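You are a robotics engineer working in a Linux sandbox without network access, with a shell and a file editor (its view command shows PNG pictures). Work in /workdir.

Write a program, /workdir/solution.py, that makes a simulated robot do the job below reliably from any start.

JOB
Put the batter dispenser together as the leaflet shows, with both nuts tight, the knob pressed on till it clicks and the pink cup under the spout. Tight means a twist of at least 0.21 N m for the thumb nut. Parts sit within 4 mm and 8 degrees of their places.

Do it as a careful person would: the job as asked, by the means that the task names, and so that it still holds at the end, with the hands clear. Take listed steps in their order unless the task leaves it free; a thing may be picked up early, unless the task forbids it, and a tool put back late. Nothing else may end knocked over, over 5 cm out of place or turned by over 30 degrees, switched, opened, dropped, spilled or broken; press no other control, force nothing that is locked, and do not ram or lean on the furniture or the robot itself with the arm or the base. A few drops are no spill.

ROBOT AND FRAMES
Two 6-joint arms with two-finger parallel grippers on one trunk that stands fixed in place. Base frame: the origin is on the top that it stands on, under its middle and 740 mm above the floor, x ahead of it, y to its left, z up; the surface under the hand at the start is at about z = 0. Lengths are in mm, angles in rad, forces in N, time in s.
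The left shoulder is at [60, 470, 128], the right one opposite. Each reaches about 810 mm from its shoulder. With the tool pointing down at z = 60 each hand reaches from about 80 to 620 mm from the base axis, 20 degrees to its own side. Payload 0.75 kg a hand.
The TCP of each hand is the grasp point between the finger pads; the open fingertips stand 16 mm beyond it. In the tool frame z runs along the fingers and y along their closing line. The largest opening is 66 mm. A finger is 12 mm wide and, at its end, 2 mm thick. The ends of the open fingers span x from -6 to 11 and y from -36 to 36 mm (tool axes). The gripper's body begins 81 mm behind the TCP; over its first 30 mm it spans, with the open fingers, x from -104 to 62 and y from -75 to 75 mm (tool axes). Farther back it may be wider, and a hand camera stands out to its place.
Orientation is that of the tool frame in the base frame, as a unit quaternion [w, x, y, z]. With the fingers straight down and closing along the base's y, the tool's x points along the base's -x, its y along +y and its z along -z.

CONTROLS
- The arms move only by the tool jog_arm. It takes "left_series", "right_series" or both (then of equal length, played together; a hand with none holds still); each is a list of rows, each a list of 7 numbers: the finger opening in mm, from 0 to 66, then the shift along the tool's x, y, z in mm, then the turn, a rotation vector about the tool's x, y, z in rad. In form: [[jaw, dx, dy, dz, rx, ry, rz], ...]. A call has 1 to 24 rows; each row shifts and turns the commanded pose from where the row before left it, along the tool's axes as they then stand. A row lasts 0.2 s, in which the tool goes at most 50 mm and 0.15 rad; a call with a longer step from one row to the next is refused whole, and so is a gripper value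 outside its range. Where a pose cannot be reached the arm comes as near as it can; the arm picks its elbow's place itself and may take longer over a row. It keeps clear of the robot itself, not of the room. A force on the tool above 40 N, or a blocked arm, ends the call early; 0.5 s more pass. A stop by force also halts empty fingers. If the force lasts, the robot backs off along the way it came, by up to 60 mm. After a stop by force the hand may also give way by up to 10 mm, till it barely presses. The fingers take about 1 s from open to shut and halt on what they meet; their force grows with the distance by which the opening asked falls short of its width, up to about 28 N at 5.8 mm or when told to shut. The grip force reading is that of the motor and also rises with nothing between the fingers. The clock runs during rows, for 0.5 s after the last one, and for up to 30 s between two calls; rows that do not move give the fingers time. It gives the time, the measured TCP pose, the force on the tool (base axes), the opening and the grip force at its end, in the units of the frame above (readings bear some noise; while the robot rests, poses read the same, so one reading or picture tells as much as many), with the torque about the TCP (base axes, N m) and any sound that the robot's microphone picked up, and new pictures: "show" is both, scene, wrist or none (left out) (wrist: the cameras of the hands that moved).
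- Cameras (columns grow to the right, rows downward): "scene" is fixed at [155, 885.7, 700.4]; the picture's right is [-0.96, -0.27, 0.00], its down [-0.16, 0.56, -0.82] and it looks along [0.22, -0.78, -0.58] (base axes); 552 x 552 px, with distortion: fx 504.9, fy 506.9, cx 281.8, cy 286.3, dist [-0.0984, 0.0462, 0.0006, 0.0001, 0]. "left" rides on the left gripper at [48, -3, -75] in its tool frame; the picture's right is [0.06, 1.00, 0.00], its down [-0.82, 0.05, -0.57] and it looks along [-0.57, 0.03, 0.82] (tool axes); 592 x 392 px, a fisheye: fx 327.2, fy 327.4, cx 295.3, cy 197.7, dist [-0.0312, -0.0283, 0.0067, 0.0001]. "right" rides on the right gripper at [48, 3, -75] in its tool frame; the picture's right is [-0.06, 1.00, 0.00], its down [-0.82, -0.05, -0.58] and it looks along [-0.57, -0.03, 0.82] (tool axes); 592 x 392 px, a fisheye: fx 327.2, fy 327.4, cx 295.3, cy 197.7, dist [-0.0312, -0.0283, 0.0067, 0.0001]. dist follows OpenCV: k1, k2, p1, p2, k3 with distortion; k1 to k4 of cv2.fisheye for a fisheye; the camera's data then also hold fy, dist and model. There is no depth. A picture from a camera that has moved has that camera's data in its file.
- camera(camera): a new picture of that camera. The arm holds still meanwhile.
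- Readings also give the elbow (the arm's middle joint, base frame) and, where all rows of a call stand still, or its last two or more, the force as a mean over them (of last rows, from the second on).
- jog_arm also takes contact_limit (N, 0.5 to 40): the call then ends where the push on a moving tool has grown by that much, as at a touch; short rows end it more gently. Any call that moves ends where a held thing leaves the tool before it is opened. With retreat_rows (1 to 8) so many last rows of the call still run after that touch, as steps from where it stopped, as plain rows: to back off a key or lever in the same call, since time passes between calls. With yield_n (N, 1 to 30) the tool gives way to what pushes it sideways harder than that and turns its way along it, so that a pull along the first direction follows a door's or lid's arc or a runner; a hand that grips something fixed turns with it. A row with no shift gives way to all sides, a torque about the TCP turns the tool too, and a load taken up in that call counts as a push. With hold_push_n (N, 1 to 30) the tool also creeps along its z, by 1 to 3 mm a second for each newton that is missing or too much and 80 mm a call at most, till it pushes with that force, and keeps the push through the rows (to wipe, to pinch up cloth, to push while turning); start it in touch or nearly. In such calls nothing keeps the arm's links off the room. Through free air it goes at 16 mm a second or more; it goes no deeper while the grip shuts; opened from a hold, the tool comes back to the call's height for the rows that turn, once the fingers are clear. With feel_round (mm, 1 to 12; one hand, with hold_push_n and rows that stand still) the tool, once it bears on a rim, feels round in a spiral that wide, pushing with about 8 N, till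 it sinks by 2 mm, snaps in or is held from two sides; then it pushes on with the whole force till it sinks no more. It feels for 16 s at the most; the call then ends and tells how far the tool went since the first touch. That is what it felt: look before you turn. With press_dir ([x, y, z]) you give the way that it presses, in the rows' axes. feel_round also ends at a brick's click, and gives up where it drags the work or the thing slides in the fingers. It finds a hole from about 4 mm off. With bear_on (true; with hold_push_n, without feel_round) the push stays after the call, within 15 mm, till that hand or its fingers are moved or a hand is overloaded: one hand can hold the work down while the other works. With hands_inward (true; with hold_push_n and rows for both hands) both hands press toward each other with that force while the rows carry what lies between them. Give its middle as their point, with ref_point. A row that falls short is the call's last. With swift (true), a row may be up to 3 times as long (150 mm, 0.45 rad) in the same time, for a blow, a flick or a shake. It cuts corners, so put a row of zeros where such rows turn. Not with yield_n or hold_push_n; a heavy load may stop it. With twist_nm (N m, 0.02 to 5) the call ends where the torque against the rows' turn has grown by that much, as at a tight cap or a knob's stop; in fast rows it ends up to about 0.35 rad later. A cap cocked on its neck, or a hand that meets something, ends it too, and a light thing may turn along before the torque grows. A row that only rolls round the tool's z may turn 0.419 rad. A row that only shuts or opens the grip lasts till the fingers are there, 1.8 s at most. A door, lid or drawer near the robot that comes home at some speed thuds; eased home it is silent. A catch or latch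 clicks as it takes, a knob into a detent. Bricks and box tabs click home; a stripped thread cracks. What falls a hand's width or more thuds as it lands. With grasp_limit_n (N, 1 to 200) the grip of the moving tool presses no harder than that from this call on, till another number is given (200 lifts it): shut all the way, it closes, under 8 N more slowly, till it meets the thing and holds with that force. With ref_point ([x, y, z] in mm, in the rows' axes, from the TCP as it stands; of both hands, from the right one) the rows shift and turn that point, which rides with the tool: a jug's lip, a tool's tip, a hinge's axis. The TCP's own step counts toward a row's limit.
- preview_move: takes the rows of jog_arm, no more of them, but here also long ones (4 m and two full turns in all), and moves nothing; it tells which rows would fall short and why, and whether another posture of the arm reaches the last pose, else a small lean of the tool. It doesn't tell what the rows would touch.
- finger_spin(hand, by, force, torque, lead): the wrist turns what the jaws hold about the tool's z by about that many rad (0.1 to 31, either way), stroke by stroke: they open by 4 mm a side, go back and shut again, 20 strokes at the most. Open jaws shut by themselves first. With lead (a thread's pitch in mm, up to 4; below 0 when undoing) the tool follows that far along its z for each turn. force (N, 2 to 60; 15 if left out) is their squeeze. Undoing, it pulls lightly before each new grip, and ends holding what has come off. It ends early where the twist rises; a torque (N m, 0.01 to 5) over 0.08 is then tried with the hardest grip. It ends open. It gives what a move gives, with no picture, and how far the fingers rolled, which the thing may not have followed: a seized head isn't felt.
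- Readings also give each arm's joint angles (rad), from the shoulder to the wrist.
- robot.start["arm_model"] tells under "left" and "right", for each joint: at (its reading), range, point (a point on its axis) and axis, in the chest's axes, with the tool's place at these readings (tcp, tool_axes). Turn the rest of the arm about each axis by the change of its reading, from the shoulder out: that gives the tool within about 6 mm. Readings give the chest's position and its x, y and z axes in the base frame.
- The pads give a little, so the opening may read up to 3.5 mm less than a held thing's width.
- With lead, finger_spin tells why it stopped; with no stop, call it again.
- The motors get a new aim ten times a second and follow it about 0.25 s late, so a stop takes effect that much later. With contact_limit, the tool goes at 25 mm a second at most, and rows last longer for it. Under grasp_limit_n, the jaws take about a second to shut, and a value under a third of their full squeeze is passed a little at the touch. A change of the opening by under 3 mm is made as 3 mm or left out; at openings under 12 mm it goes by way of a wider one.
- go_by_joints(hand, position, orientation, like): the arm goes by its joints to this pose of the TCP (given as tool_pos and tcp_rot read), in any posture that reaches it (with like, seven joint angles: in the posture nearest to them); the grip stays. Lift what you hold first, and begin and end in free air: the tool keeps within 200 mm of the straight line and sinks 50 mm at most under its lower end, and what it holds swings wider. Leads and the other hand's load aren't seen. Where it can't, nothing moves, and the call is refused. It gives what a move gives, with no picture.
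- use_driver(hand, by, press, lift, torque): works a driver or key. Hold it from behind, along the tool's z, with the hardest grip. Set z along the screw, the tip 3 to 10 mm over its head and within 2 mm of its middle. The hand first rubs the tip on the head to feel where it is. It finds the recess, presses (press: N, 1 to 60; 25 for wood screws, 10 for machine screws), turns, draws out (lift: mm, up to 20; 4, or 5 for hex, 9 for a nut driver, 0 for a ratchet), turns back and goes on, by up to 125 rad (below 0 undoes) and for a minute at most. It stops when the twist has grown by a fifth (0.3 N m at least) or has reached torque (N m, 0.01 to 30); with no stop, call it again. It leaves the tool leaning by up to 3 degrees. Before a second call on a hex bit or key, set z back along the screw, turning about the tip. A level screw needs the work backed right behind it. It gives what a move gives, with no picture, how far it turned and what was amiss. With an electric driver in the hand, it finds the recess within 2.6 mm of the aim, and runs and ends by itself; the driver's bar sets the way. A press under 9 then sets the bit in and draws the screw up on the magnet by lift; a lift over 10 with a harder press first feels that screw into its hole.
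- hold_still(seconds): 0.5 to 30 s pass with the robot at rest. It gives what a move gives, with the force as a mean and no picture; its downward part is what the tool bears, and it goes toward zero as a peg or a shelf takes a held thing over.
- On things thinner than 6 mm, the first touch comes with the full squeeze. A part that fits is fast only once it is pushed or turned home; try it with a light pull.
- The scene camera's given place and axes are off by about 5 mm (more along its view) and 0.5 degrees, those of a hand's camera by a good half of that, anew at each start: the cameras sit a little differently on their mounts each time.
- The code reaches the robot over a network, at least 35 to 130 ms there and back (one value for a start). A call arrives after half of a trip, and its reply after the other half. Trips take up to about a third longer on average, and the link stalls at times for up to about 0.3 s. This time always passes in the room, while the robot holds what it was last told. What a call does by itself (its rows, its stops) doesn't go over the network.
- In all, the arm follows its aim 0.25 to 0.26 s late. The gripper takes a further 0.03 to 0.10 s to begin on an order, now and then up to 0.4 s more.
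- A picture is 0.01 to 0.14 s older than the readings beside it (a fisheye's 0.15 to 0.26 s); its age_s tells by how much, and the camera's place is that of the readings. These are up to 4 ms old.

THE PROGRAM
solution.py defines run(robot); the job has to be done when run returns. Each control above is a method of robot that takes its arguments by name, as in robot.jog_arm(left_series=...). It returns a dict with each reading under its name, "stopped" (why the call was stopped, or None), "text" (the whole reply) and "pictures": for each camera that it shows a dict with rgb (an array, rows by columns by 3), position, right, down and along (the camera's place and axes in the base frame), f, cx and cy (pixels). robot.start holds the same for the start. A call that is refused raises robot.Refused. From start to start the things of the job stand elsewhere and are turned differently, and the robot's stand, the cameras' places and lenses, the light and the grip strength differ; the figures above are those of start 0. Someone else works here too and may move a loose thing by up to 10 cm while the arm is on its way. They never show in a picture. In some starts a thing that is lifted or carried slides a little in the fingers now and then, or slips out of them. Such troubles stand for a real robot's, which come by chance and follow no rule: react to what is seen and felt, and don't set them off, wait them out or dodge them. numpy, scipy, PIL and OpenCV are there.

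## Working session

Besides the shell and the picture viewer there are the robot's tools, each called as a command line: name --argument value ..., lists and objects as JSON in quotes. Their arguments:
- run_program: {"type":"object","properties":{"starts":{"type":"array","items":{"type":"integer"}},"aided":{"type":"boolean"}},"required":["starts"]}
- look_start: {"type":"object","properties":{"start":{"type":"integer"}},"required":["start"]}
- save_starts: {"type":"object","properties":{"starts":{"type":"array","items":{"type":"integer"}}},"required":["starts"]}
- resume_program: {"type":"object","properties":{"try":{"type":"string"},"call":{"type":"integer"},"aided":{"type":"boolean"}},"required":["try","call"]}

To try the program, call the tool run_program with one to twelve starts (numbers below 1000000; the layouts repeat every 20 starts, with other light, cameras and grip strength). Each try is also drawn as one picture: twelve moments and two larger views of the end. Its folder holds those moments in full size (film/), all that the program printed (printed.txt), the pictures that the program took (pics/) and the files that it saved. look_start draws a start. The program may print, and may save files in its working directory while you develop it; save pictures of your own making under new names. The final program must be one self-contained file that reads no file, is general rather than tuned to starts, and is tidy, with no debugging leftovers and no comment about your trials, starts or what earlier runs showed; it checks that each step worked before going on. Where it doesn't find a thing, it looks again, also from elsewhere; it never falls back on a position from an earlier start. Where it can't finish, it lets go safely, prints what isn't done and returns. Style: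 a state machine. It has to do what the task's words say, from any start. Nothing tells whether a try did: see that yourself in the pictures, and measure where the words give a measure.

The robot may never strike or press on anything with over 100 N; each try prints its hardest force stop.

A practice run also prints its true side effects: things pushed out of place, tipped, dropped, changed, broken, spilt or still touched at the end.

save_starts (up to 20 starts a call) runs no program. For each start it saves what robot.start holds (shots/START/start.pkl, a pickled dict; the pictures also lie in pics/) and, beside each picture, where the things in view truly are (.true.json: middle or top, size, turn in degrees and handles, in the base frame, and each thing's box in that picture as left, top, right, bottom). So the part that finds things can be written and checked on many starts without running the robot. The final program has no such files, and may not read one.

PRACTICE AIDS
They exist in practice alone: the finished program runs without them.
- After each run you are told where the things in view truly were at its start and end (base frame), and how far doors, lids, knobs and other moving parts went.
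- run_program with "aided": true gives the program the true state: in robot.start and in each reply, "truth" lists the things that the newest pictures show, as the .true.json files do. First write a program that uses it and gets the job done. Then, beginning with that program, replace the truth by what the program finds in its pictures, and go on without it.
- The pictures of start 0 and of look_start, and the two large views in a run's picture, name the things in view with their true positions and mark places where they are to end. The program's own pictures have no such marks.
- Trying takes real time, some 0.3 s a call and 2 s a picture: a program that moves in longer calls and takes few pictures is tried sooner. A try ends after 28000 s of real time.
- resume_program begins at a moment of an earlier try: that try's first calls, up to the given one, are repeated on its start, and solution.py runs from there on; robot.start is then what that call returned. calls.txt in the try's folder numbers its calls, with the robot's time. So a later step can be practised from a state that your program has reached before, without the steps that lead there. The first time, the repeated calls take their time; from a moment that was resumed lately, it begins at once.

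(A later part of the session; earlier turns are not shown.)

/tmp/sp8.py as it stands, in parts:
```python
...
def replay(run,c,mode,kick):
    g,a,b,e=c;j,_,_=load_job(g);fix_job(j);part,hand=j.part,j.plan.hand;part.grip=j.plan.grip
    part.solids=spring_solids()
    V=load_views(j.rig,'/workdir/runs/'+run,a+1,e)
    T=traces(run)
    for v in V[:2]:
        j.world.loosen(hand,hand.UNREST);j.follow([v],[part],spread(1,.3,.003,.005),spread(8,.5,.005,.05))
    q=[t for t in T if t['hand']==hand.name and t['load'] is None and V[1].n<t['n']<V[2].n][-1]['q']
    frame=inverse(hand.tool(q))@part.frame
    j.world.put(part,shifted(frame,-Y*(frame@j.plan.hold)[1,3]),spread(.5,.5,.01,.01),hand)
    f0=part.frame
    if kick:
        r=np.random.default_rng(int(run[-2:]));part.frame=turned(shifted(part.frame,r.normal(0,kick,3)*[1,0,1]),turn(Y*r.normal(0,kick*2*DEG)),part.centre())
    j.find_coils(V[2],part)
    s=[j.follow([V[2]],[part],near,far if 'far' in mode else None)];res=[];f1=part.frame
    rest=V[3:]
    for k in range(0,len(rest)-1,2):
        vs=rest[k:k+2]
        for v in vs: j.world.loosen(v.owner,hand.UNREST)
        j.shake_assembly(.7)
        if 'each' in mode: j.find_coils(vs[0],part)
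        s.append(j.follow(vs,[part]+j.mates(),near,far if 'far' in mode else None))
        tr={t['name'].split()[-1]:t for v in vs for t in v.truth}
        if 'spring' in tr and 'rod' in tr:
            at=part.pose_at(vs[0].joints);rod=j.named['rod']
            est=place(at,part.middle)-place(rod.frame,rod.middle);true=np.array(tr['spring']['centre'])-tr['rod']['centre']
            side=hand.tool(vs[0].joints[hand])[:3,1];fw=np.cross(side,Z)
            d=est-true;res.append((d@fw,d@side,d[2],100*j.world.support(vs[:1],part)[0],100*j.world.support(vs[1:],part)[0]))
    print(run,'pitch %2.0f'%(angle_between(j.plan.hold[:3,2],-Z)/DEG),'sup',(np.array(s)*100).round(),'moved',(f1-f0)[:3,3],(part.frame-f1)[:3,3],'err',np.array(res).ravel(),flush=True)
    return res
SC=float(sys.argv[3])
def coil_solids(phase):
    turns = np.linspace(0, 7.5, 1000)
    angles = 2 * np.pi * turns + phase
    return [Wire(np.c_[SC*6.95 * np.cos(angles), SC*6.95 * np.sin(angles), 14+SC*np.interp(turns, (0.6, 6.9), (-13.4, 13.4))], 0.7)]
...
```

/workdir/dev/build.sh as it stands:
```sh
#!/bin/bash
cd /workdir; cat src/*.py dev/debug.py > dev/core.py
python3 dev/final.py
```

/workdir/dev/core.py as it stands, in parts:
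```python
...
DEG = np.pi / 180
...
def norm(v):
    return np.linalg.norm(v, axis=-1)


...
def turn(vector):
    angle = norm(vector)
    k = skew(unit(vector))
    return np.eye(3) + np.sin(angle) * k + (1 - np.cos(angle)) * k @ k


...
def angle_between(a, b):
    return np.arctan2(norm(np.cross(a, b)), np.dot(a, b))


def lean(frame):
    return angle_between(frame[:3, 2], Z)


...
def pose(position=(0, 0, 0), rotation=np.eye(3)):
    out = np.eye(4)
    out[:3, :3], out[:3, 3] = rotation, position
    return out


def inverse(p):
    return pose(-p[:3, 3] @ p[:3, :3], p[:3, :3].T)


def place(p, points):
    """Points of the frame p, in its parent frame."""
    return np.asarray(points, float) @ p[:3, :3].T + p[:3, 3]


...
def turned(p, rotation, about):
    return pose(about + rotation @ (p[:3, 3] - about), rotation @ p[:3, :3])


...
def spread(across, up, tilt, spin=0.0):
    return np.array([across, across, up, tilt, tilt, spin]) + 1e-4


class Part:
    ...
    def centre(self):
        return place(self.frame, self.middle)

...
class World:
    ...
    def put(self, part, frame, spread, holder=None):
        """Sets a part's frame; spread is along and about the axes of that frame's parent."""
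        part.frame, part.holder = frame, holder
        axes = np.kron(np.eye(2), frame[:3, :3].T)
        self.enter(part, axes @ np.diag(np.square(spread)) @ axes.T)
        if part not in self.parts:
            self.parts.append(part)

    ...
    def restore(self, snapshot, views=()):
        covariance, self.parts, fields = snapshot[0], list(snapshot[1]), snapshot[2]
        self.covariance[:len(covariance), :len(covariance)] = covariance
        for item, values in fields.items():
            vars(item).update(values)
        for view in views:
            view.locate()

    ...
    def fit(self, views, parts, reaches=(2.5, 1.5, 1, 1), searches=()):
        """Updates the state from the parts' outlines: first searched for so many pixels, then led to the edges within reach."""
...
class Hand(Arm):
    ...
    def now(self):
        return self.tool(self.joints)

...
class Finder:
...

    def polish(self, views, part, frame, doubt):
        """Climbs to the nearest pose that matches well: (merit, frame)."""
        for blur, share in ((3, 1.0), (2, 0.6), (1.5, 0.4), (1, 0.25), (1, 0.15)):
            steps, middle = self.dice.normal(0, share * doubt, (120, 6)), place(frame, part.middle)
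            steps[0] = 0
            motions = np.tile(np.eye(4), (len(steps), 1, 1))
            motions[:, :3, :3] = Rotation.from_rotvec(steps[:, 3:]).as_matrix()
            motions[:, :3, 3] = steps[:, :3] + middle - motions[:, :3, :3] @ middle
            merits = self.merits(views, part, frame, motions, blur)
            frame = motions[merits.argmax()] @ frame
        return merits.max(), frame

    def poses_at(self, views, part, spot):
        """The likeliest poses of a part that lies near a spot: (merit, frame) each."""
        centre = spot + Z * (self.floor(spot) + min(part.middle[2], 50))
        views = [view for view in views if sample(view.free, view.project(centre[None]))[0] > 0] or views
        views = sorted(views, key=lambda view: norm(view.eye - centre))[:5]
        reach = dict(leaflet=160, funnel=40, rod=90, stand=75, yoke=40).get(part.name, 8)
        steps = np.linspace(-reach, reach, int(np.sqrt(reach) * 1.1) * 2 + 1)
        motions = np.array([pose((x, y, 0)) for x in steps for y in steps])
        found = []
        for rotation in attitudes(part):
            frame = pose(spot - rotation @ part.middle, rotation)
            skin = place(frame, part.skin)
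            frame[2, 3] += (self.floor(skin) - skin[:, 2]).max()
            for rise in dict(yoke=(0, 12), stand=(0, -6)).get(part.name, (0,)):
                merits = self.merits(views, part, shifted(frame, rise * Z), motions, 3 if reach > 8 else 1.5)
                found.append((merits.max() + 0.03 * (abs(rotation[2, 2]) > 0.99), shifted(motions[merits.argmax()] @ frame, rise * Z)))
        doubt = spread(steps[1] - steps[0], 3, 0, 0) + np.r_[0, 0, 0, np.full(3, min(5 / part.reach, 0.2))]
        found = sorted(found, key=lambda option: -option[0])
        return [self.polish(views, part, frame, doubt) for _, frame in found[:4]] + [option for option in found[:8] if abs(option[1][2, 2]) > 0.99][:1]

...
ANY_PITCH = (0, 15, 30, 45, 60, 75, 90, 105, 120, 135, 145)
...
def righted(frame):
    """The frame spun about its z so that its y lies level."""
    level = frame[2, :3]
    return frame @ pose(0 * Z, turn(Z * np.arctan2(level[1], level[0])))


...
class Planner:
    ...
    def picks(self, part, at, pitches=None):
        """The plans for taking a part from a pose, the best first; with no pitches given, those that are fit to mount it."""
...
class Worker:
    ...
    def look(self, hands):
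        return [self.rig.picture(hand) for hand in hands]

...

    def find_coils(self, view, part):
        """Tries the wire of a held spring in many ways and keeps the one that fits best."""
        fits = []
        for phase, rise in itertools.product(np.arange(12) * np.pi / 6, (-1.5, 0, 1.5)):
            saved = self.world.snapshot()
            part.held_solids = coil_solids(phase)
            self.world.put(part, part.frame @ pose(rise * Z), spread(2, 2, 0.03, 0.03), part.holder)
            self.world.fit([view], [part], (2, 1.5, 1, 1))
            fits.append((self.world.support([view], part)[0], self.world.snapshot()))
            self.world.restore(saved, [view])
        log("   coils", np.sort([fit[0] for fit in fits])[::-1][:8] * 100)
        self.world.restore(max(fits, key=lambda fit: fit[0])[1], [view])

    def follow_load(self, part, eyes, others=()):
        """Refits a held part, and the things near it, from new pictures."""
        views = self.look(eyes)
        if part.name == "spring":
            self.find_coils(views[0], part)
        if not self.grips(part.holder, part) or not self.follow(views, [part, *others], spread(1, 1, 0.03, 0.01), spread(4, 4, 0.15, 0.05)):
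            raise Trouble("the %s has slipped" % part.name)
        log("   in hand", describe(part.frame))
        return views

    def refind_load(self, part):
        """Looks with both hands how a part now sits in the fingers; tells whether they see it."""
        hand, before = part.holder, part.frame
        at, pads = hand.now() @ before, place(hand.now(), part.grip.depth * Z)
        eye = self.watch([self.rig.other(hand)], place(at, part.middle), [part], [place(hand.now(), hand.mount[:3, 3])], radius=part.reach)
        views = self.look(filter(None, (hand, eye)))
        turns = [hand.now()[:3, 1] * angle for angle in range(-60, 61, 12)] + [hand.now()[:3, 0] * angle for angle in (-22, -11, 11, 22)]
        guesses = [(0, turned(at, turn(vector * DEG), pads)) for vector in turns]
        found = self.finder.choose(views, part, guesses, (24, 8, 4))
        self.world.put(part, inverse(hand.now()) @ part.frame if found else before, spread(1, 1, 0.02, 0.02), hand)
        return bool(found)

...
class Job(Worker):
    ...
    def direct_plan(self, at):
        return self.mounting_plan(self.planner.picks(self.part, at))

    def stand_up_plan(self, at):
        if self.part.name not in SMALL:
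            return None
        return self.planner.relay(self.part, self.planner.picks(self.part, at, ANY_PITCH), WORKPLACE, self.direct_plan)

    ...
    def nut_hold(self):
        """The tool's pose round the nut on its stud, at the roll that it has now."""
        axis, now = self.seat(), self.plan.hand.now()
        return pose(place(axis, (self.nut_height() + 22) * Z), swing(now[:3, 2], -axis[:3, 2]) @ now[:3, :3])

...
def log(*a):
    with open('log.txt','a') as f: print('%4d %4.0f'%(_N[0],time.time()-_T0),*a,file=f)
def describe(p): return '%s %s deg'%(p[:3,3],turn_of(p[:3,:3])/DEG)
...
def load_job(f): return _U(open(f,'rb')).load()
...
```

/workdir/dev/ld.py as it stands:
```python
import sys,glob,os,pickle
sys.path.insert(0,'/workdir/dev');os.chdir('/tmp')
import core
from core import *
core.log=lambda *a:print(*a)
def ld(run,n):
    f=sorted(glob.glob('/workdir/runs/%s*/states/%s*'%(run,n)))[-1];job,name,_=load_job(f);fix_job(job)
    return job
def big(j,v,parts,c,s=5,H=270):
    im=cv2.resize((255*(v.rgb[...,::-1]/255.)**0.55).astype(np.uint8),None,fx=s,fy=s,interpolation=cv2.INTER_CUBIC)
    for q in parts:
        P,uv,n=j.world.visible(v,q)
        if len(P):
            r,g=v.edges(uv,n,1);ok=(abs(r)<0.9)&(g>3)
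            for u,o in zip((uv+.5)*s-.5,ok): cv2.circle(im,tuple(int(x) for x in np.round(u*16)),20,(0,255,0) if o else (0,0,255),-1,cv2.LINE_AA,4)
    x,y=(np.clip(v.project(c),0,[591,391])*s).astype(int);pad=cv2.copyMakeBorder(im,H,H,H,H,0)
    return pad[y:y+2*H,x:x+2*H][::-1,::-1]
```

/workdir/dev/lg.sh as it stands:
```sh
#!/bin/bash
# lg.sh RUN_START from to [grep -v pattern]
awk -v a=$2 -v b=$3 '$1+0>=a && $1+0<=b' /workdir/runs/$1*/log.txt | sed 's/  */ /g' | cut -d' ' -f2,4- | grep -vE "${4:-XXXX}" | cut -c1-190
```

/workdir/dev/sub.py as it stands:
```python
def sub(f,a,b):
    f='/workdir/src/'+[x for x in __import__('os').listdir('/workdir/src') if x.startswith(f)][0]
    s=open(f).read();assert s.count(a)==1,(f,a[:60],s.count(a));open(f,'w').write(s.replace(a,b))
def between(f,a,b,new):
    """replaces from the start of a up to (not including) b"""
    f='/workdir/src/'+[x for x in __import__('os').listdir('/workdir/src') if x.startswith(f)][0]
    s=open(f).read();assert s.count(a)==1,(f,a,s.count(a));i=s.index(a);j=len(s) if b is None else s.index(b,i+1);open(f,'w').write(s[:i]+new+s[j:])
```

```bash
cd /workdir; cat > /tmp/sl.py <<'EOF'
import glob,re,numpy as np
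from scipy.spatial.transform import Rotation as R
n=0
for f in sorted(glob.glob('/workdir/runs/03[0-7]_*/log.txt')):
    last=None;step=''
    for l in open(f):
        if 'STATE pick' in l: last=None;step=l.split('pick')[1].strip()
        if 'STATE' in l: st=l.split('STATE')[1].split()[0]
        if 'in hand' in l:
            v=np.array([float(x) for x in re.findall(r'-?\d+\.?\d*',l.split('in hand')[1])][:6]);n+=1
            if last is not None and st!='insert':
                d=v[:3]-last[:3];a=(R.from_rotvec(v[3:],degrees=True)*R.from_rotvec(last[3:],degrees=True).inv()).as_rotvec(degrees=True)
                if np.linalg.norm(d)>2.5 or np.linalg.norm(a)>4: print(f.split('/')[3],l.split()[0],st,step,d.round(1),a.round(1))
            last=v
print(n)
EOF
python3 /tmp/sl.py | head -70; grep -l "left the tool" runs/03*/log.txt | wc -l; ls -d runs/03* | wc -l;  grep -h "left the tool" runs/03*/log.txt | grep TROUBLE | cut -c1-120
```

```text
031_start42 161 approach the yoke on the posts [ 0.3  0.2 -4.3] [-2.8 -2.3 -0.5]
031_start44 131 approach the cup in the ring [ 0.3  2.9 -4.6] [-5.6  2.9 -0.2]
031_start44 230 approach the first nut tight [ 2.6 -0.4  0.6] [0.3 1.5 0. ]
031_start48 416 approach the yoke on the posts [-0.2  0.1 -3.6] [-3.4 -5.6 -0.2]
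031_start49 624 approach the funnel in the yoke [-3.7 -3.1  2. ] [ 1.5 -1.8 -0.4]
032_start67 509 approach the funnel in the yoke [ 2.5  1.6 -1.3] [-1.   1.6  0.5]
033_start80 62 approach the cup in the ring [ 0.5 -1.6 -2.1] [ 2.5 -1.2 -0.6]
033_start80 378 approach the second nut tight [ 2.4  0.2 -2.6] [-0.   3.6 -0. ]
033_start80 517 approach the funnel in the yoke [-2.9 -1.5  2.7] [ 0.6 -0.8 -0.3]
033_start80 594 approach the rod in the funnel [-0.3  0.1 -3. ] [-0.   0.5  0.1]
033_start80 740 approach the knob pressed on [2.6 0.  2.4] [-0.1  0.1 -0. ]
033_start87 696 approach the lid on the funnel [0.2 0.1 2.7] [-0.3 -2.1  0.1]
033_start90 328 approach the second nut tight [ 1.8  0.2 -1.8] [ 0.2  2.8 -0. ]
034_start104 428 approach the second nut tight [ 2.3  0.1 -2.2] [-0.5  2.9  0. ]
034_start104 622 approach the funnel in the yoke [-0.5 -2.4  1.5] [ 1.  -0.5 -0.6]
034_start119 904 approach the rod in the funnel [-1.6 -0.6  1.9] [ 0.1 -0.1 -0.2]
036_start127 407 approach the second nut tight [ 2.5  0.2 -2.7] [-1.3  2.9 -0. ]
036_start127 538 approach the funnel in the yoke [ 2.6  1.1 -1.1] [-0.7  1.7  0.3]
036_start129 280 approach the first nut tight [ 2.3  0.  -2.2] [ 0.3  3.1 -0. ]
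036_start132 597 approach the rod in the funnel [ 1.2  0.5 -3.1] [-0.1  1.   0.1]
036_start132 651 approach the spring over the rod [ 0.8  0.4 -3.7] [-1.6 -1.   0.6]
036_start133 617 approach the funnel in the yoke [ 0.7  2.7 -0.3] [-1.5  0.9  0.8]
036_start139 433 approach the first nut tight [ 1.8 -0.1 -1.8] [ 0.3  2.2 -0. ]
037_start143 240 approach the first nut tight [ 2.1  0.1 -1.9] [ 0.1  2.7 -0. ]
037_start144 277 approach the first nut tight [ 1.5 -0.2 -2.2] [ 0.3 -2.7 -0. ]
037_start144 638 approach the rod in the funnel [ 0.7  0.2 -3.9] [-0.   0.6  0.1]
037_start145 660 approach the spring over the rod [ 1.7  0.1 -2.2] [-0.1  0.1  0.1]
037_start146 311 approach the first nut tight [ 1.8  0.  -1.9] [ 0.2  2.6 -0. ]
037_start146 633 approach the funnel in the yoke [ 2.   1.8 -1. ] [-1.   1.5  0.5]
037_start146 676 approach the rod in the funnel [ 4.4  0.7 -4.4] [-0.2  1.3  0.2]
037_start150 327 approach the first nut tight [ 2.3 -0.2 -2.6] [ 1.3  2.9 -0. ]
037_start150 351 approach the first nut tight [-1.   0.4  0.4] [-3.9 -3.4  0.1]
037_start150 376 approach the first nut tight [-0.5  0.7  0.1] [-6.2 -2.4  0.5]
037_start150 379 approach the first nut tight [-0.6 -0.4  0.4] [ 3.5 -2.7  0.5]
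037_start150 400 approach the first nut tight [ 1.3  0.  -0.5] [-0.2  6.4  0.1]
037_start150 480 approach the first nut tight [ 2.  -0.4 -2.2] [ 2.2  1.9 -0. ]
037_start151 301 approach the first nut tight [ 2.1 -0.1 -2.1] [0.6 2.9 0. ]
037_start151 463 approach the first nut tight [ 1.9  0.  -1.8] [ 0.1  2.4 -0. ]
1047
8
54
 816 1076 TROUBLE a turn was stopped: stopped in row 10 (right hand): the held thing left the tool; the commanded pose i
 120  302 TROUBLE a move was stopped: stopped in row 11 (left hand): the held thing left the tool; the commanded pose is
 304  454 TROUBLE a move was stopped: stopped in row 6 (left hand): the held thing left the tool; the commanded pose is 
 539  792 TROUBLE a turn was stopped: stopped in row 4 (left hand): the held thing left the tool; the commanded pose is 
 604  867 TROUBLE a turn was stopped: stopped in row 5 (left hand): the held thing left the tool; the commanded pose is 
  93  261 TROUBLE a move was stopped: stopped in row 6 (left hand): the held thing left the tool; the commanded pose is 
 466  758 TROUBLE a turn was stopped: stopped in row 3 (right hand): the held thing left the tool; the commanded pose is
 709 1113 TROUBLE a move was stopped: stopped in row 15 (right hand): the held thing left the tool; the commanded pose i
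 267  481 TROUBLE a turn was stopped: stopped in row 3 (left hand): the held thing left the tool; the commanded pose is 
 241  449 TROUBLE a turn was stopped: stopped in row 4 (left hand): the held thing left the tool; the commanded pose is 
```

```bash
cd /workdir; python3 - <<'EOF'
exec(open('/workdir/dev/sub.py').read())
between('78','    def polish(','    def poses_at(','''    def scatter(self, pivot, doubt, count):
        """Random small motions along and about the axes of a pivot; the first one is none."""
        steps = self.dice.normal(0, doubt, (count, 6)) * (np.arange(count) > 0)[:, None]
        motions = np.tile(np.eye(4), (count, 1, 1))
        motions[:, :3, :3], motions[:, :3, 3] = Rotation.from_rotvec(steps[:, 3:]).as_matrix(), steps[:, :3]
        return pivot @ motions @ inverse(pivot)

    def polish(self, views, part, frame, doubt):
        """Climbs to the nearest pose that matches well: (merit, frame)."""
        for blur, share in ((3, 1.0), (2, 0.6), (1.5, 0.4), (1, 0.25), (1, 0.15)):
            motions = self.scatter(pose(place(frame, part.middle)), share * doubt, 120)
            merits = self.merits(views, part, frame, motions, blur)
            frame = motions[merits.argmax()] @ frame
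        return merits.max(), frame

    def find_coils(self, view, part, tilt):
        """Finds the wire of a held spring, whose many edges would mislead a plain fit; returns its support."""
        tool, options, fits = part.holder.tool(view.joints[part.holder]), [], []
        for phase in np.arange(12) * np.pi / 6:
            part.held_solids, frame = coil_solids(phase), tool @ part.frame
            for share, count in ((1, 1500), (0.2, 300)):
                motions = self.scatter(tool @ pose(part.centre()), share * np.array([2.5, 0.2, 2.5, 0.005, tilt, 0.005]), count)
                merits = self.merits([view], part, frame, motions, 0.12)
                frame = motions[merits.argmax()] @ frame
            options.append((merits.max(), part.held_solids, inverse(tool) @ frame))
        for _, solids, frame in sorted(options, key=lambda option: -option[0])[:6]:
            saved, part.held_solids = self.world.snapshot(), solids
            self.world.put(part, frame, spread(2, 2, 0.03, 0.03), part.holder)
            self.world.fit([view], [part], (2, 1.5, 1, 1))
            fits.append((self.world.support([view], part)[0], self.world.snapshot()))
            self.world.restore(saved, [view])
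        log("   coils", np.array([fit[0] for fit in fits]) * 100)
        support, snapshot = max(fits, key=lambda fit: fit[0])
        self.world.restore(snapshot, [view])
        return support

''')
between('86','    def find_coils(','    def follow_load(','')
sub('86','self.find_coils(views[0], part)','self.finder.find_coils(views[0], part, 0.05)')
s=open('/tmp/sp8.py').read()
s=s.replace("j.find_coils(V[2],part)","j.finder.find_coils(V[2],part,TILT)").replace("j.find_coils(vs[0],part)","j.finder.find_coils(vs[0],part,.05)").replace("SC=float","TILT=float(sys.argv[4]);SC=float")
s=s.replace("r.normal(0,kick*2*DEG)","r.normal(0,TILT)")
open('/tmp/sp8.py','w').write(s)
EOF
dev/build.sh; export OMP_NUM_THREADS=1
time (python3 /tmp/sp8.py each 0 0.979 0.05 > /tmp/o1.txt &  python3 /tmp/sp8.py each 3 0.979 0.05 > /tmp/o2.txt; wait); cut -c1-170 /tmp/o1.txt; cut -c1-60 /tmp/o2.txt | head -23; tail -1 /tmp/o2.txt
```

```text
unused []
undefined set()
2442 lines; longest 151
031_start41 pitch 180 sup [72. 74. 73.] moved [ 1.4 -0.2 -1. ] [ 0.1  0.  -0.3] err [ 0.4  1.  -0.7 75.6 70.7  0.1  0.2 -0.6 73.2 81.2]
031_start47 pitch 180 sup [78. 77. 68.] moved [-0.   0.  -1.4] [ 1.2 -0.3 -1.5] err [ 0.   0.5 -0.1 81.1 60.8 -1.1  0.3  0.8 71.1 53.2]
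031_start49 pitch 180 sup [77. 81. 81.] moved [ 0.5  0.  -1.7] [ 0.2 -0.1  0.4] err [ 0.3 -0.1 -0.6 84.6 62.1 -0.3 -0.5 -0.8 82.6 75.5]
032_start67 pitch 20 sup [65. 73. 75.] moved [ 0.5  0.  -2.2] [0.1 0.  0.4] err [-0.6 -0.6  1.  73.8 70.6 -0.3 -0.1 -0.2 75.1 91.4]
033_start80 pitch 30 sup [69. 79. 79.] moved [-0.5  0.3 -1.8] [ 0.1 -0.2 -0.1] err [ 1.   0.6 -0.2 83.8 52.6  0.4  0.5 -0.4 80.4 76.9]
033_start87 pitch 20 sup [74. 78. 77.] moved [-0.6  0.1 -1.6] [0.1 0.1 0.1] err [ 0.5  0.4 -0.7 77.7 84.4  0.8  0.3 -0.6 77.4 83. ]
033_start90 pitch 40 sup [68. 75. 77.] moved [-0.6  0.   0. ] [ 1.1  0.  -1.3] err [-0.2  0.2 -0.4 77.5 70.5  0.3  0.1  0.1 82.  67.3]
034_start104 pitch 20 sup [75. 79. 81.] moved [ 1.2 -0.4 -1.9] [ 0.1  0.1 -0.4] err [ 0.2  0.6 -0.2 82.4 45.7 -0.4 -0.3  0.  84.  48.4]
034_start119 pitch 30 sup [76. 77. 78.] moved [ 0.3  0.  -1.8] [0.  0.1 1.7] err [-0.   0.9 -0.5 78.6 74.7 -0.3  0.7  0.2 77.8 88. ]
036_start121 pitch 20 sup [75. 76. 69.] moved [ 0.6 -0.2 -1.2] [ 0.2 -0.1 -0. ] err [ 0.5 -0.4  0.2 76.5 77.8  0.4  0.4 -0.7 70.9 64. ]
036_start122 pitch 30 sup [77. 83. 82.] moved [ 0.8  0.2 -2.1] [0.2 0.2 0.1] err [ 0.5  0.6 -0.9 83.9 83.   0.3  0.4 -0.6 81.7 90.9]
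036_start127 pitch 20 sup [75. 80. 78.] moved [ 0.3  0.1 -1.7] [0.1 0.2 0.2] err [ 1.4  0.2 -0.7 82.  76.7  0.8  0.8 -0.8 79.8 74.5]
036_start128 pitch 20 sup [83. 78. 77.] moved [-1.1 -0.3 -1. ] [ 0.4  0.2 -0.2] err [-0.1  0.6 -0.2 80.7 71.2 -0.3  0.7 -0.6 78.  76.8]
036_start129 pitch 20 sup [79. 82. 78.] moved [-0.   0.3 -1.2] [ 0.1  0.1 -0. ] err [-0.3 -0.2 -0.2 86.5 57.9  0.5 -0.6 -0.3 79.8 68.6]
036_start132 pitch 20 sup [58. 75. 75.] moved [-1.4  0.  -0.3] [ 0.7 -0.  -0.9] err [-0.8 -0.2 -0.1 79.2 48.1 -0.8  0.2 -0.7 77.4 65.1]
036_start133 pitch 20 sup [67. 73. 76.] moved [-0.3  0.2 -2.2] [-0.3 -0.1  1. ] err [ 0.8  0.1 -0.5 77.  59.8  0.1 -0.1 -0.3 79.2 62.7]
036_start139 pitch 30 sup [79. 76. 78.] moved [-0.6 -0.1 -2.4] [0.1 0.2 0. ] err [ 0.5  1.3 -0.3 77.5 73.8 -0.   1.2  0.  78.8 80.6]
037_start140 pitch 20 sup [82. 83. 82.] moved [-0.2 -0.1 -2. ] [ 0.2  0.1 -0.3] err [-0.6  1.1 -0.8 86.8 55.6 -0.3  1.1 -0.5 84.2 65.8]
037_start143 pitch 30 sup [80. 84. 78.] moved [-0.1 -0.  -2.4] [1.3 0.2 1.6] err [-0.5  0.   0.7 87.7 70.9 -0.3  0.8 -0.6 78.3 86.2]
037_start144 pitch 20 sup [76. 80. 74.] moved [ 3.  -0.2 -3.8] [ 0.4 -0.1  0.1] err [ 0.4  0.5 -0.9 82.2 68.9  1.1  0.8 -0.4 76.2 61.2]
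037_start145 pitch 30 sup [75. 86. 84.] moved [ 1.2  0.  -2.5] [ 0.1  0.2 -0.2] err [-0.6  0.5  0.2 88.1 80.4 -1.4 -0.1 -0.4 86.4 72.7]
037_start146 pitch 30 sup [84. 80. 84.] moved [ 0.9  0.5 -1.9] [ 0.1 -0.1 -0.1] err [-0.4 -0.3 -0.2 81.3 79.1 -0.5 -1.  -0.4 85.  87.3]
037_start154 pitch 30 sup [82. 82. 82.] moved [ 1.7  0.1 -2.3] [ 0.4  0.  -0.2] err [-0.3 -1.  -0.2 84.1 72.7 -0.6 -1.2 -0.2 83.1 82.4]
['each', '0', '0.979', '0.05'] [ 0.   0.2 -0.3 80.2 71.1] [ 0.6  0.6  0.4  4.2 11.5] [-1.4 -1.1 -0.8 -0.6 -0.5 -0.4 -0.3 -0.3 -0.3 -0.3 -0.3 -0.3 -0.   0.1  0.1  0.3  0.3
031_start41 pitch 180 sup [72. 75. 71.] moved [ 1.4 -0.2 -1.
031_start47 pitch 180 sup [57. 54. 51.] moved [ 0.9  0.1 -4.
031_start49 pitch 180 sup [63. 81. 80.] moved [-0.8  0.3 -0.
032_start67 pitch 20 sup [65. 79. 75.] moved [ 0.1  0.1 -3.2
033_start80 pitch 30 sup [67. 78. 79.] moved [-0.6  0.2 -1.7
033_start87 pitch 20 sup [73. 76. 77.] moved [-0.4  0.1 -1.3
033_start90 pitch 40 sup [68. 75. 75.] moved [-0.6 -0.  -0. 
034_start104 pitch 20 sup [74. 78. 79.] moved [ 1.3 -0.4 -1.
034_start119 pitch 30 sup [75. 77. 77.] moved [ 0.3  0.  -1.
036_start121 pitch 20 sup [73. 74. 69.] moved [ 0.6 -0.2 -1.
036_start122 pitch 30 sup [77. 83. 81.] moved [ 0.8  0.2 -2.
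036_start127 pitch 20 sup [69. 81. 78.] moved [ 0.2  0.1 -0.
036_start128 pitch 20 sup [84. 78. 74.] moved [-0.6 -0.1 -1.
036_start129 pitch 20 sup [77. 82. 78.] moved [ 0.2  0.2 -1.
036_start132 pitch 20 sup [62. 77. 73.] moved [-1.6 -0.3 -1.
036_start133 pitch 20 sup [66. 74. 75.] moved [-0.7  0.  -0.
036_start139 pitch 30 sup [69. 77. 79.] moved [-0.1 -0.2 -0.
037_start140 pitch 20 sup [82. 83. 81.] moved [-0.2 -0.1 -1.
037_start143 pitch 30 sup [81. 83. 78.] moved [-0.1 -0.  -2.
037_start144 pitch 20 sup [77. 78. 77.] moved [ 3.  -0.1 -3.
037_start145 pitch 30 sup [72. 86. 85.] moved [ 1.5  0.  -3.
037_start146 pitch 30 sup [85. 81. 84.] moved [ 0.9  0.4 -1.
037_start154 pitch 30 sup [78. 81. 80.] moved [ 1.9  0.1 -2.
['each', '3', '0.979', '0.05'] [-0.1  0.2 -0.2 79.1 70.5] [ 0.9  0.6  1.   6.6 11.8] [-3.  -1.4 -0.8 -0.5 -0.5 -0.4 -0.4 -0.3 -0.3 -0.2 -0.1 -0.1 -0.  -0.   0.   0.3  0.4  0.4  0.4  0.6  0.7  0.8  1.2]
real	1m54.661s
user	3m29.378s
sys	0m15.600s
```

```bash
cd /workdir; python3 - <<'EOF'
exec(open('/workdir/dev/sub.py').read())
sub('86','''        views = self.look(filter(None, (hand, eye)))
        turns =''','''        views = self.look(filter(None, (hand, eye)))
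        if part.name == "spring" and max(self.finder.find_coils(views[0], part, tilt) for tilt in (0.05, 0.25)) > 0.62:
            return True
        turns =''')
sub('86','''        turns = [hand.now()[:3, 1] * angle for angle in range(-60, 61, 12)] + [hand.now()[:3, 0] * angle for angle in (-22, -11, 11, 22)]
        guesses = [(0, turned(at, turn(vector * DEG), pads)) for vector in turns]''','''        turns = [hand.now()[:3, 1] * angle for angle in range(-60, 61, 12)] + [hand.now()[:3, 0] * angle for angle in (-22, -11, 11, 22)]
        guesses = [(-0.002 * norm(vector), turned(at, turn(vector * DEG), pads)) for vector in turns]''')
sub('86','''        if part.name == "spring" and max(self.finder.find_coils(views[0], part, tilt) for tilt in (0.05, 0.25)) > 0.62:''','''        if part.name == "spring" and any(self.finder.find_coils(views[0], part, tilt) > 0.62 for tilt in (0.05, 0.25, 0.25)):''')
EOF
dev/build.sh; cat > /tmp/ly.py <<'EOF'
exec(open('/workdir/dev/ld.py').read())
j=ld('037_start154','0599_choose_grasp');p=j.part
print(describe(p.frame),p.centre(),p.frame[:3,2],lean(p.frame)/DEG)
for q in j.world.parts: print(q.name,q.centre().round())
for flip in (0,1):
    f=p.frame if not flip else righted(turned(p.frame,turn(Z*np.pi),p.centre()))
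    P=j.planner.picks(p,f,ANY_PITCH)
    print(flip,[(k.hand.name,round(k.cost,2),round(angle_between(k.hold[:3,2],-Z)/DEG),k.hold[:3,3].round(0)) for k in P])
    print(j.direct_plan(f), j.stand_up_plan(f))
EOF
OMP_NUM_THREADS=1 python3 /tmp/ly.py; grep -a "spring" runs/037_start154/log.txt | tail -12 | cut -c1-140
```

```text
unused []
undefined set()
2444 lines; longest 151
[423.3  32.6  19.4] [ 42.3 -83.   42. ] deg [415.1  21.3  19.3] [-0.6 -0.8 -0. ] 90.40032297818871
board [316. -23.  20.]
stand [282. -22. 108.]
leaflet [642. 285.  93.]
lid [ 229. -251.   26.]
yoke [282. -22. 177.]
funnel [282. -22. 153.]
cup [282. -23.  54.]
knob [349. 146.  24.]
rod [283. -23. 178.]
nut [282.  73. 189.]
nut [ 281. -118.  189.]
spring [415.  21.  19.]
0 [('left', np.float64(2.34), 90, array([12.,  0., 16.])), ('left', np.float64(2.55), 105, array([12.,  0., 14.])), ('left', np.float64(2.93), 120, array([12.,  0., 16.])), ('left', np.float64(2.97), 90, array([12.,  0.,  8.])), ('left', np.float64(3.46), 105, array([11.,  0.,  6.])), ('left', np.float64(3.84), 120, array([15.,  0.,  7.]))]
None None
1 [('left', np.float64(1.43), 75, array([12.,  0., 22.])), ('left', np.float64(1.6), 60, array([12.,  0., 20.])), ('left', np.float64(1.77), 90, array([12.,  0., 20.])), ('left', np.float64(2.35), 75, array([11.,  0., 14.])), ('left', np.float64(2.5), 60, array([15.,  0., 13.])), ('left', np.float64(2.79), 90, array([12.,  0., 12.]))]
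Plan(cost=np.float64(2.119765590693601), hand=<core.Hand object at 0x7fade0d6ef90>, grip=Grip(point=(0, 0, 18), width=14.6, depth=7, low=7, rise=8, pitches=(20, 30, 40, 50, 60, 75, 90), force=200), hold=array([[-0.5,  0. , -0.9, 12.3],
       [ 0. ,  1. , -0. ,  0. ],
       [ 0.9,  0. , -0.5, 20. ],
       [ 0. ,  0. ,  0. ,  1. ]]), spin=array([[ 0., -1.,  0.,  0.],
       [ 1.,  0.,  0.,  0.],
       [ 0.,  0.,  1.,  0.],
       [ 0.,  0.,  0.,  1.]])) None
 723 1121       spring bonus 0.00 support 0.66 149 [415.2  21.6  19.3] tilt 90
 723 1122 STATE assess the spring over the rod
 723 1122 STATE choose_grasp the spring over the rod
 723 1125 TROUBLE there is no way to take the spring
 723 1125 STATE recover the spring over the rod
 723 1125 STATE survey the spring over the rod
 751 1158 STATE next_step the spring over the rod
 755 1165       spring bonus 0.00 support 0.79 148 [415.3  22.3  19.1] tilt 90
 755 1165 STATE assess the spring over the rod
 755 1165 STATE choose_grasp the spring over the rod
 755 1166 TROUBLE there is no way to take the spring
 755 1166 STATE recover the spring over the rod
```

```bash
cd /workdir; cat dev/dry.py; cat dev/final.py | head -60
```

```text
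"""dry run of the planning: teleporting robot, perfect sight. dry.py [layouts] [seed]"""
import sys,time
exec(open('/workdir/dev/ld.py').read())
LINES=[]
def lg(*a): LINES.append(' '.join(str(x) for x in a))
core.log=lg;core.debug_views=lambda *a:None;core.truth_line=lambda *a:None;core.print=lambda *a:lg(*a)
class V:
    def __init__(s,h): s.eye=place(h.now(),h.mount[:3,3])
J=[None];LOWERING.update(knob=(5,12),nut=(1,12))
def move(s,paths,stride=35.,free=True):
    for h,p in paths.items():
        h.joints=h.command=np.array(p[-1])
        if h.jaw>0: h.opening=h.jaw
def set_jaws(s,hands,opening,force=200):
    j=J[0]
    for h in hands:
        h.jaw=opening;h.opening=opening or (16 if len(hands)>1 else j.part.grip.width)
def roll(s,h,a): h.joints=h.command=h.joints-np.eye(6)[5]*h.side*a;h.twist=0.5 if J[0].nut_height()<0.7 else 0.03
def push(s,*a,**k): s.clicks+=1
Rig.move,Rig.set_jaws,Rig.roll,Rig.push=move,set_jaws,roll,push
Rig.picture=lambda s,h:V(h);Rig.relax=lambda s,*h:None;Hand.strain=lambda s,p:np.zeros(3)
Hand.correction=lambda s,t,p,tilt,ease=0.3:s.path_through([t])[0]
Worker.follow=lambda *a,**k:1.0;World.support=lambda *a,**k:(1.0,100);World.fit=lambda *a,**k:None
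def refind(s,v,p): return True
Finder.refind=refind
_let=Worker.let_go
def let_go(s,h,o):
    p=s.load(h);_let(s,h,o)
    if p: p.frame=shifted(p.frame,Z*(s.finder.floor(place(p.frame,p.skin))-place(p.frame,p.skin)[:,2]).max()) if s.rest is not None else p.frame
Worker.let_go=let_go
def first_states():
    out={}
    for d in sorted(glob.glob('/workdir/runs/0[2-9]*_start*')):
        fs=[f for f in sorted(glob.glob(d+'/states/*next_step.pkl')) if int(f.split('/')[-1][:4])<40]
        if fs and int(d.split('/')[-1][:3])>=25: out[int(d.split('start')[-1])%20]=fs[0]
    return out
def jiggle(j,rng):
    """someone moves one or two small parts"""
    for p in rng.choice([p for p in j.stock if p.name in ('cup','nut','knob','spring','lid')],2,replace=False):
        for _ in range(30):
            f=shifted(p.frame,turn(Z*rng.uniform(0,7))@X*rng.uniform(40,100));c=place(f,p.skin)
            pts=np.vstack(j.planner.skins([p,j.board])+FIXTURES+[place(j.board.frame,s.skin(8)) for s in j.board.solids[1:]])
            fl=j.finder.floor(c)
            if cKDTree(pts[:,:2]).query(c[::5,:2])[0].min()>12 and np.ptp(fl)==0 and abs(local(j.board.frame,c)[:,1]).max()<420:
                p.frame=shifted(f,Z*(fl-c[:,2]).max());lg('moved',p.name,p.centre());break
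def dry(L,f,seed=0):
    j,name,_=load_job(f);fix_job(j);J[0]=j;LINES.clear();t=time.time()
    for p in j.stock+[j.board]:
        q=Part(p.name);p.grip,p.solids,p.skin=q.grip,q.solids,q.skin;p.held_solids=getattr(p,"held_solids",q.solids)
    if seed: jiggle(j,np.random.default_rng(seed*100+L))
    state=j.next_step;n=0;bad=None
    while state and n<400:
        n+=1;lg('STATE',state.__name__,j.step and j.step.label)
        try: state=state()
        except Trouble as e: bad='%s in %s at %s: %s'%(e,state.__name__,j.step.label,describe(j.part.pose_at(j.rig.postures())) if j.part and j.part.frame is not None else '');break
    relays=[LINES[i].split('put_by ')[1].split()[1] for i in range(len(LINES)) if 'STATE put_by' in LINES[i]]
    print(L,seed,'%.0fs'%(time.time()-t),'BAD '+bad if bad else 'ok','relays',relays,'carry' if any('carried' in l for l in LINES) else '',flush=True)
    open('/tmp/dry_%d_%d.txt'%(L,seed),'w').write('\n'.join(LINES))
    if bad: pickle.dump(j,open('/tmp/dry_%d_%d.pkl'%(L,seed),'wb'))
    return j
if __name__=='__main__':
    F=first_states()
    Ls=[int(x) for x in sys.argv[1].split(',')] if len(sys.argv)>1 and sys.argv[1]!='all' else sorted(F)
    seeds=[int(x) for x in sys.argv[2].split(',')] if len(sys.argv)>2 else [0]
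    from multiprocessing import Pool
    def one(a): dry(a[0],F[a[0]],a[1])
    with Pool(2) as p: p.map(one,[(L,s) for s in seeds for L in Ls],1)
"""writes /workdir/final.py: src/*.py without the logging lines, and lists names that are unused or undefined"""
import glob,re,ast,builtins,collections
text=''.join(open(f).read() for f in sorted(glob.glob('/workdir/src/*.py')))
lines=[l for l in text.split('\n') if not re.match(r'\s*(log|debug_views|truth_line)\(',l)]
text='\n'.join(lines);text=re.sub(r'\n{4,}','\n\n\n',text).rstrip()+'\n'
tree=ast.parse(text);open('/workdir/final.py','w').write(text)
used=collections.Counter(re.findall(r'[A-Za-z_]\w*',text))
defs={n.name for n in ast.walk(tree) if isinstance(n,(ast.FunctionDef,ast.ClassDef))}|{n.id for n in ast.walk(tree) if isinstance(n,ast.Name) and isinstance(n.ctx,ast.Store)}|{n.attr for n in ast.walk(tree) if isinstance(n,ast.Attribute) and isinstance(n.ctx,ast.Store)}
args={n.arg for n in ast.walk(tree) if isinstance(n,ast.arg)};imps={(a.asname or a.name) for n in ast.walk(tree) if isinstance(n,(ast.Import,ast.ImportFrom)) for a in n.names}|{n.name for n in ast.walk(tree) if isinstance(n,ast.ExceptHandler)}
print('unused',[d for d in defs|args|imps if d and used[d]<2 and not d.startswith('__')])
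print('undefined',{n.id for n in ast.walk(tree) if isinstance(n,ast.Name) and isinstance(n.ctx,ast.Load)}-defs-args-imps-set(dir(builtins)))
for f in ast.walk(tree):
    if isinstance(f,ast.FunctionDef):
        st={n.id for n in ast.walk(f) if isinstance(n,ast.Name) and isinstance(n.ctx,ast.Store)}-{n.id for n in ast.walk(f) if isinstance(n,ast.Name) and isinstance(n.ctx,ast.Load)}-{'_'}
        if st: print('unused local',f.name,st)
print(len(lines),'lines; longest',max(map(len,lines)))
```

```bash
cd /workdir; cat > /tmp/op.py <<'EOF'
exec(open('/workdir/dev/ld.py').read())
for run,n in (('037_start150','0267'),('037_start151','0241'),('037_start145','0466')):
    j=ld(run,n+'_recover');h=j.plan.hand
    print(run,h.name,'opening',h.opening,'jaw',h.jaw,h.force,h.twist,'off',describe(inverse(j.nut_hold())@h.now()),h.joints.round(2))
    fs=[f for f in sorted(glob.glob('/workdir/runs/%s/states/*.pkl'%run)) if int(f.split('/')[-1][:4])<int(n)][-2:]
    for f in fs:
        k,name,m=load_job(f);h=k.plan.hand;print('   ',m,name,h.opening,h.force,describe(inverse(k.nut_hold())@h.now()),h.joints.round(2),k.stand.frame[:3,3])
EOF
OMP_NUM_THREADS=1 python3 /tmp/op.py; dev/lg.sh 037_start145 425 467 '      ' | tail -22 | cut -c1-150;  dev/lg.sh 037_start151 225 242 '      ' | tail -12 | cut -c1-150; grep -l "a turn was stopped" runs/03*/log.txt
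```

```text
037_start150 left opening 0.0 jaw 0 [ 0.5 -0.6  1.3] 0.0004862369622148149 off [ 3.3 -0.6 -2. ] [-0.2  0.1  0. ] deg [ 1.   0.1  1.6  0.   1.5 -1.5]
425 stroke 1.0 twist 0.07 height -0.1 [ 0. -0.7 -0.3]
426 stroke 0.6 twist 0.06 height -0.2 [ 0.5 -2.3 -1.5]
426 STATE regrip the second nut tight
431 follow stand 5 0.77 339 [71. 92. 97. 90. 64. 57.]
431 nut [-0.1 0.1 -0.1] [ 0. 0. -0.] deg hand [ 1. -0.9 -2.2] [-0.5 -0.4 -0. ] deg stand [282.4 -20.9 12.1]
439 STATE stroke the second nut tight
440 stroke 1.0 twist 0.05 height -0.2 [-0.4 -3.8 0.6]
441 stroke 1.0 twist 0.08 height -0.4 [ 0.3 -4.9 3.8]
442 stroke 1.0 twist 0.12 height -0.6 [3. 1.9 2.2]
443 stroke 1.0 twist 0.06 height -0.8 [-0.1 1.5 0.3]
443 STATE tighten the second nut tight
466 <jog_arm> stopped in row 3 (right hand): the held thing left the tool; the commanded pose is now the measured one stopped in row 3 (right hand): t
466 TROUBLE a turn was stopped: stopped in row 3 (right hand): the held thing left the tool; the commanded pose is now the measured one
466 STATE recover the second nut tight
226 stroke 1.0 twist 0.04 height -0.3 [ 1.1 0. -0.1]
227 stroke 0.6 twist 0.05 height -0.5 [ 0. 0.8 -0.4]
227 STATE regrip the first nut tight
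232 follow stand 5 0.94 304 [93. 98. 97. 97. 66. 65.]
232 nut [-0.1 0. -0.2] [ 0. -0. -0.] deg hand [ 0.1 0.1 -3.7] [ 0. -0.5 -0. ] deg stand [284.5 -16.9 12.1]
237 STATE stroke the first nut tight
238 stroke 1.0 twist 0.02 height -0.2 [-2.7 2.7 0.5]
239 stroke 1.0 twist 0.08 height -0.4 [0.9 0.4 1.4]
240 stroke 1.0 twist 0.12 height -0.6 [1.6 4.5 0.5]
241 <jog_arm> stopped in row 4 (left hand): the held thing left the tool; the commanded pose is now the measured one stopped in row 4 (left hand): the
241 TROUBLE a turn was stopped: stopped in row 4 (left hand): the held thing left the tool; the commanded pose is now the measured one
241 STATE recover the first nut tight
runs/031_start48/log.txt
runs/034_start119/log.txt
runs/037_start145/log.txt
runs/037_start150/log.txt
runs/037_start151/log.txtTraceback (most recent call last):
  File "/tmp/op.py", line 7, in <module>
    k,name,m=load_job(f);h=k.plan.hand;print('   ',m,name,h.opening,h.force,describe(inverse(k.nut_hold())@h.now()),h.joints.round(2),k.stand.frame[:3,3])
                                                                                             ~~~~~~~~~~^^
  File "/workdir/dev/core.py", line 2345, in nut_hold
    axis, now = self.seat(), self.plan.hand.now()
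                ~~~~~~~~~^^
  File "/workdir/dev/core.py", line 2039, in seat
    return self.named[step.base].frame @ pose(step.seat)
                      ^^^^^^^^^
AttributeError: '_OldStep' object has no attribute 'base'
```

```bash
cd /workdir; grep -H -A1 "twists" runs/037*/log.txt | grep -v STATE | grep -v "^--" | sed 's/runs.037_start//; s/.log.txt//; s/  */ /g; s/\. / /g' | cut -c1-200; dev/lg.sh 037_start145 516 560 '      ' | cut -c1-150 | head -30; grep -n -i -B1 -A3 "tight\|twist" runs/037_start145/*.txt | grep -v log.txt | head -20; ls runs/037_start145
```

```text
140: 309 511 twists [10 10 10 16 17 17 20 26 28 45.]
140: 542 895 twists [10 22 26 29 31 29 25 7 30 32 40.]
143: 350 586 twists [10 10 10 21 21 26 21 27 31 38.]
143: 475 801 twists [10.]
143: 494 829 twists [10 23 20 10 7 33 34 34.]
144: 380 556 twists [10 23 29 30 33 35.]
144: 568 834 twists [10 18 24 24 30 30 22 40 48.]
145: 275 476 twists [10 20 22 29 33 38.]
145: 539 886 twists [10 24 7 30 30 33 34.]
146: 418 632 twists [10 13 15 17 20 23 26 35 35.]
146: 585 908 twists [10 21 21 16 23 29 31 25.]
146: 603 931 twists [10 24 20 14 5 41 40 46.]
154: 255 445 twists [10 25 25 31 39.]
154: 415 648 twists [10 23 29 27 30 35.]
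516 follow nut 5 0.7 161 [70.]
516 follow nut 24 0.7 161 [70.]
522 STATE regrip the second nut tight
527 follow stand 5 0.91 385 [91. 90. 97. 98. 65. 55.]
527 nut [-0.1 -0.1 -0. ] [ 0. -0. -0.] deg hand [-0.2 -0.8 0.3] [ 0.5 1.6 -0. ] deg stand [300.4 -35.4 12.2]
531 STATE stroke the second nut tight
532 stroke 1.0 twist 0.14 height -0.2 [3. 3.2 3.7]
532 STATE tighten the second nut tight
539 twists [10. 24. 7. 30. 30. 33. 34.]
539 STATE release the second nut tight
541 STATE check the second nut tight
542 TRUTH dispenser stand [301.0, -36.0, 103.0] -99.0 0 [12.0, 193.0]
542 TRUTH thumb nut [286.0, -130.0, 188.0] -6.0 0 [180.0, 197.0]
542 TRUTH thumb nut [315.0, 58.0, 188.0] -170.0 0 [180.0, 197.0]
542 follow nut 5 0.74 133 [74. 94. 96.]
542 check nut 0.73 [0.3 0.1 0. ]
542 STATE step_done the second nut tight
542 STATE next_step the second nut tight
547 funnel bonus 0.00 support 0.86 1259 [ 311.2 -356.8 81.4] tilt 0
547 STATE assess the funnel in the yoke
547 STATE choose_grasp the funnel in the yoke
547 plan right 0.14 pitch 15 None
547 STATE pick the funnel in the yoke
549 follow funnel 5 0.84 435 [84.]
553 follow funnel 5 0.81 469 [81.]
559 grip opening 1.8
--
--
--
--
--
--
--
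--
--
--
--
--
--
runs/037_start145/printed.txt:1:Trouble in tighten: a turn was stopped: stopped in row 3 (right hand): the held thing left the tool; the commanded pose is now the measured one
runs/037_start145/printed.txt-2-Trouble in approach: a move was stopped: stopped in row 15 (right hand): the held thing left the tool; the commanded pose is now the measured one
runs/037_start145/printed.txt-3-The dispenser is put together.
calls.txt
dbg
film
film.png
log.txt
pics
printed.txt
solution.py
states
trace.pkl
views
```

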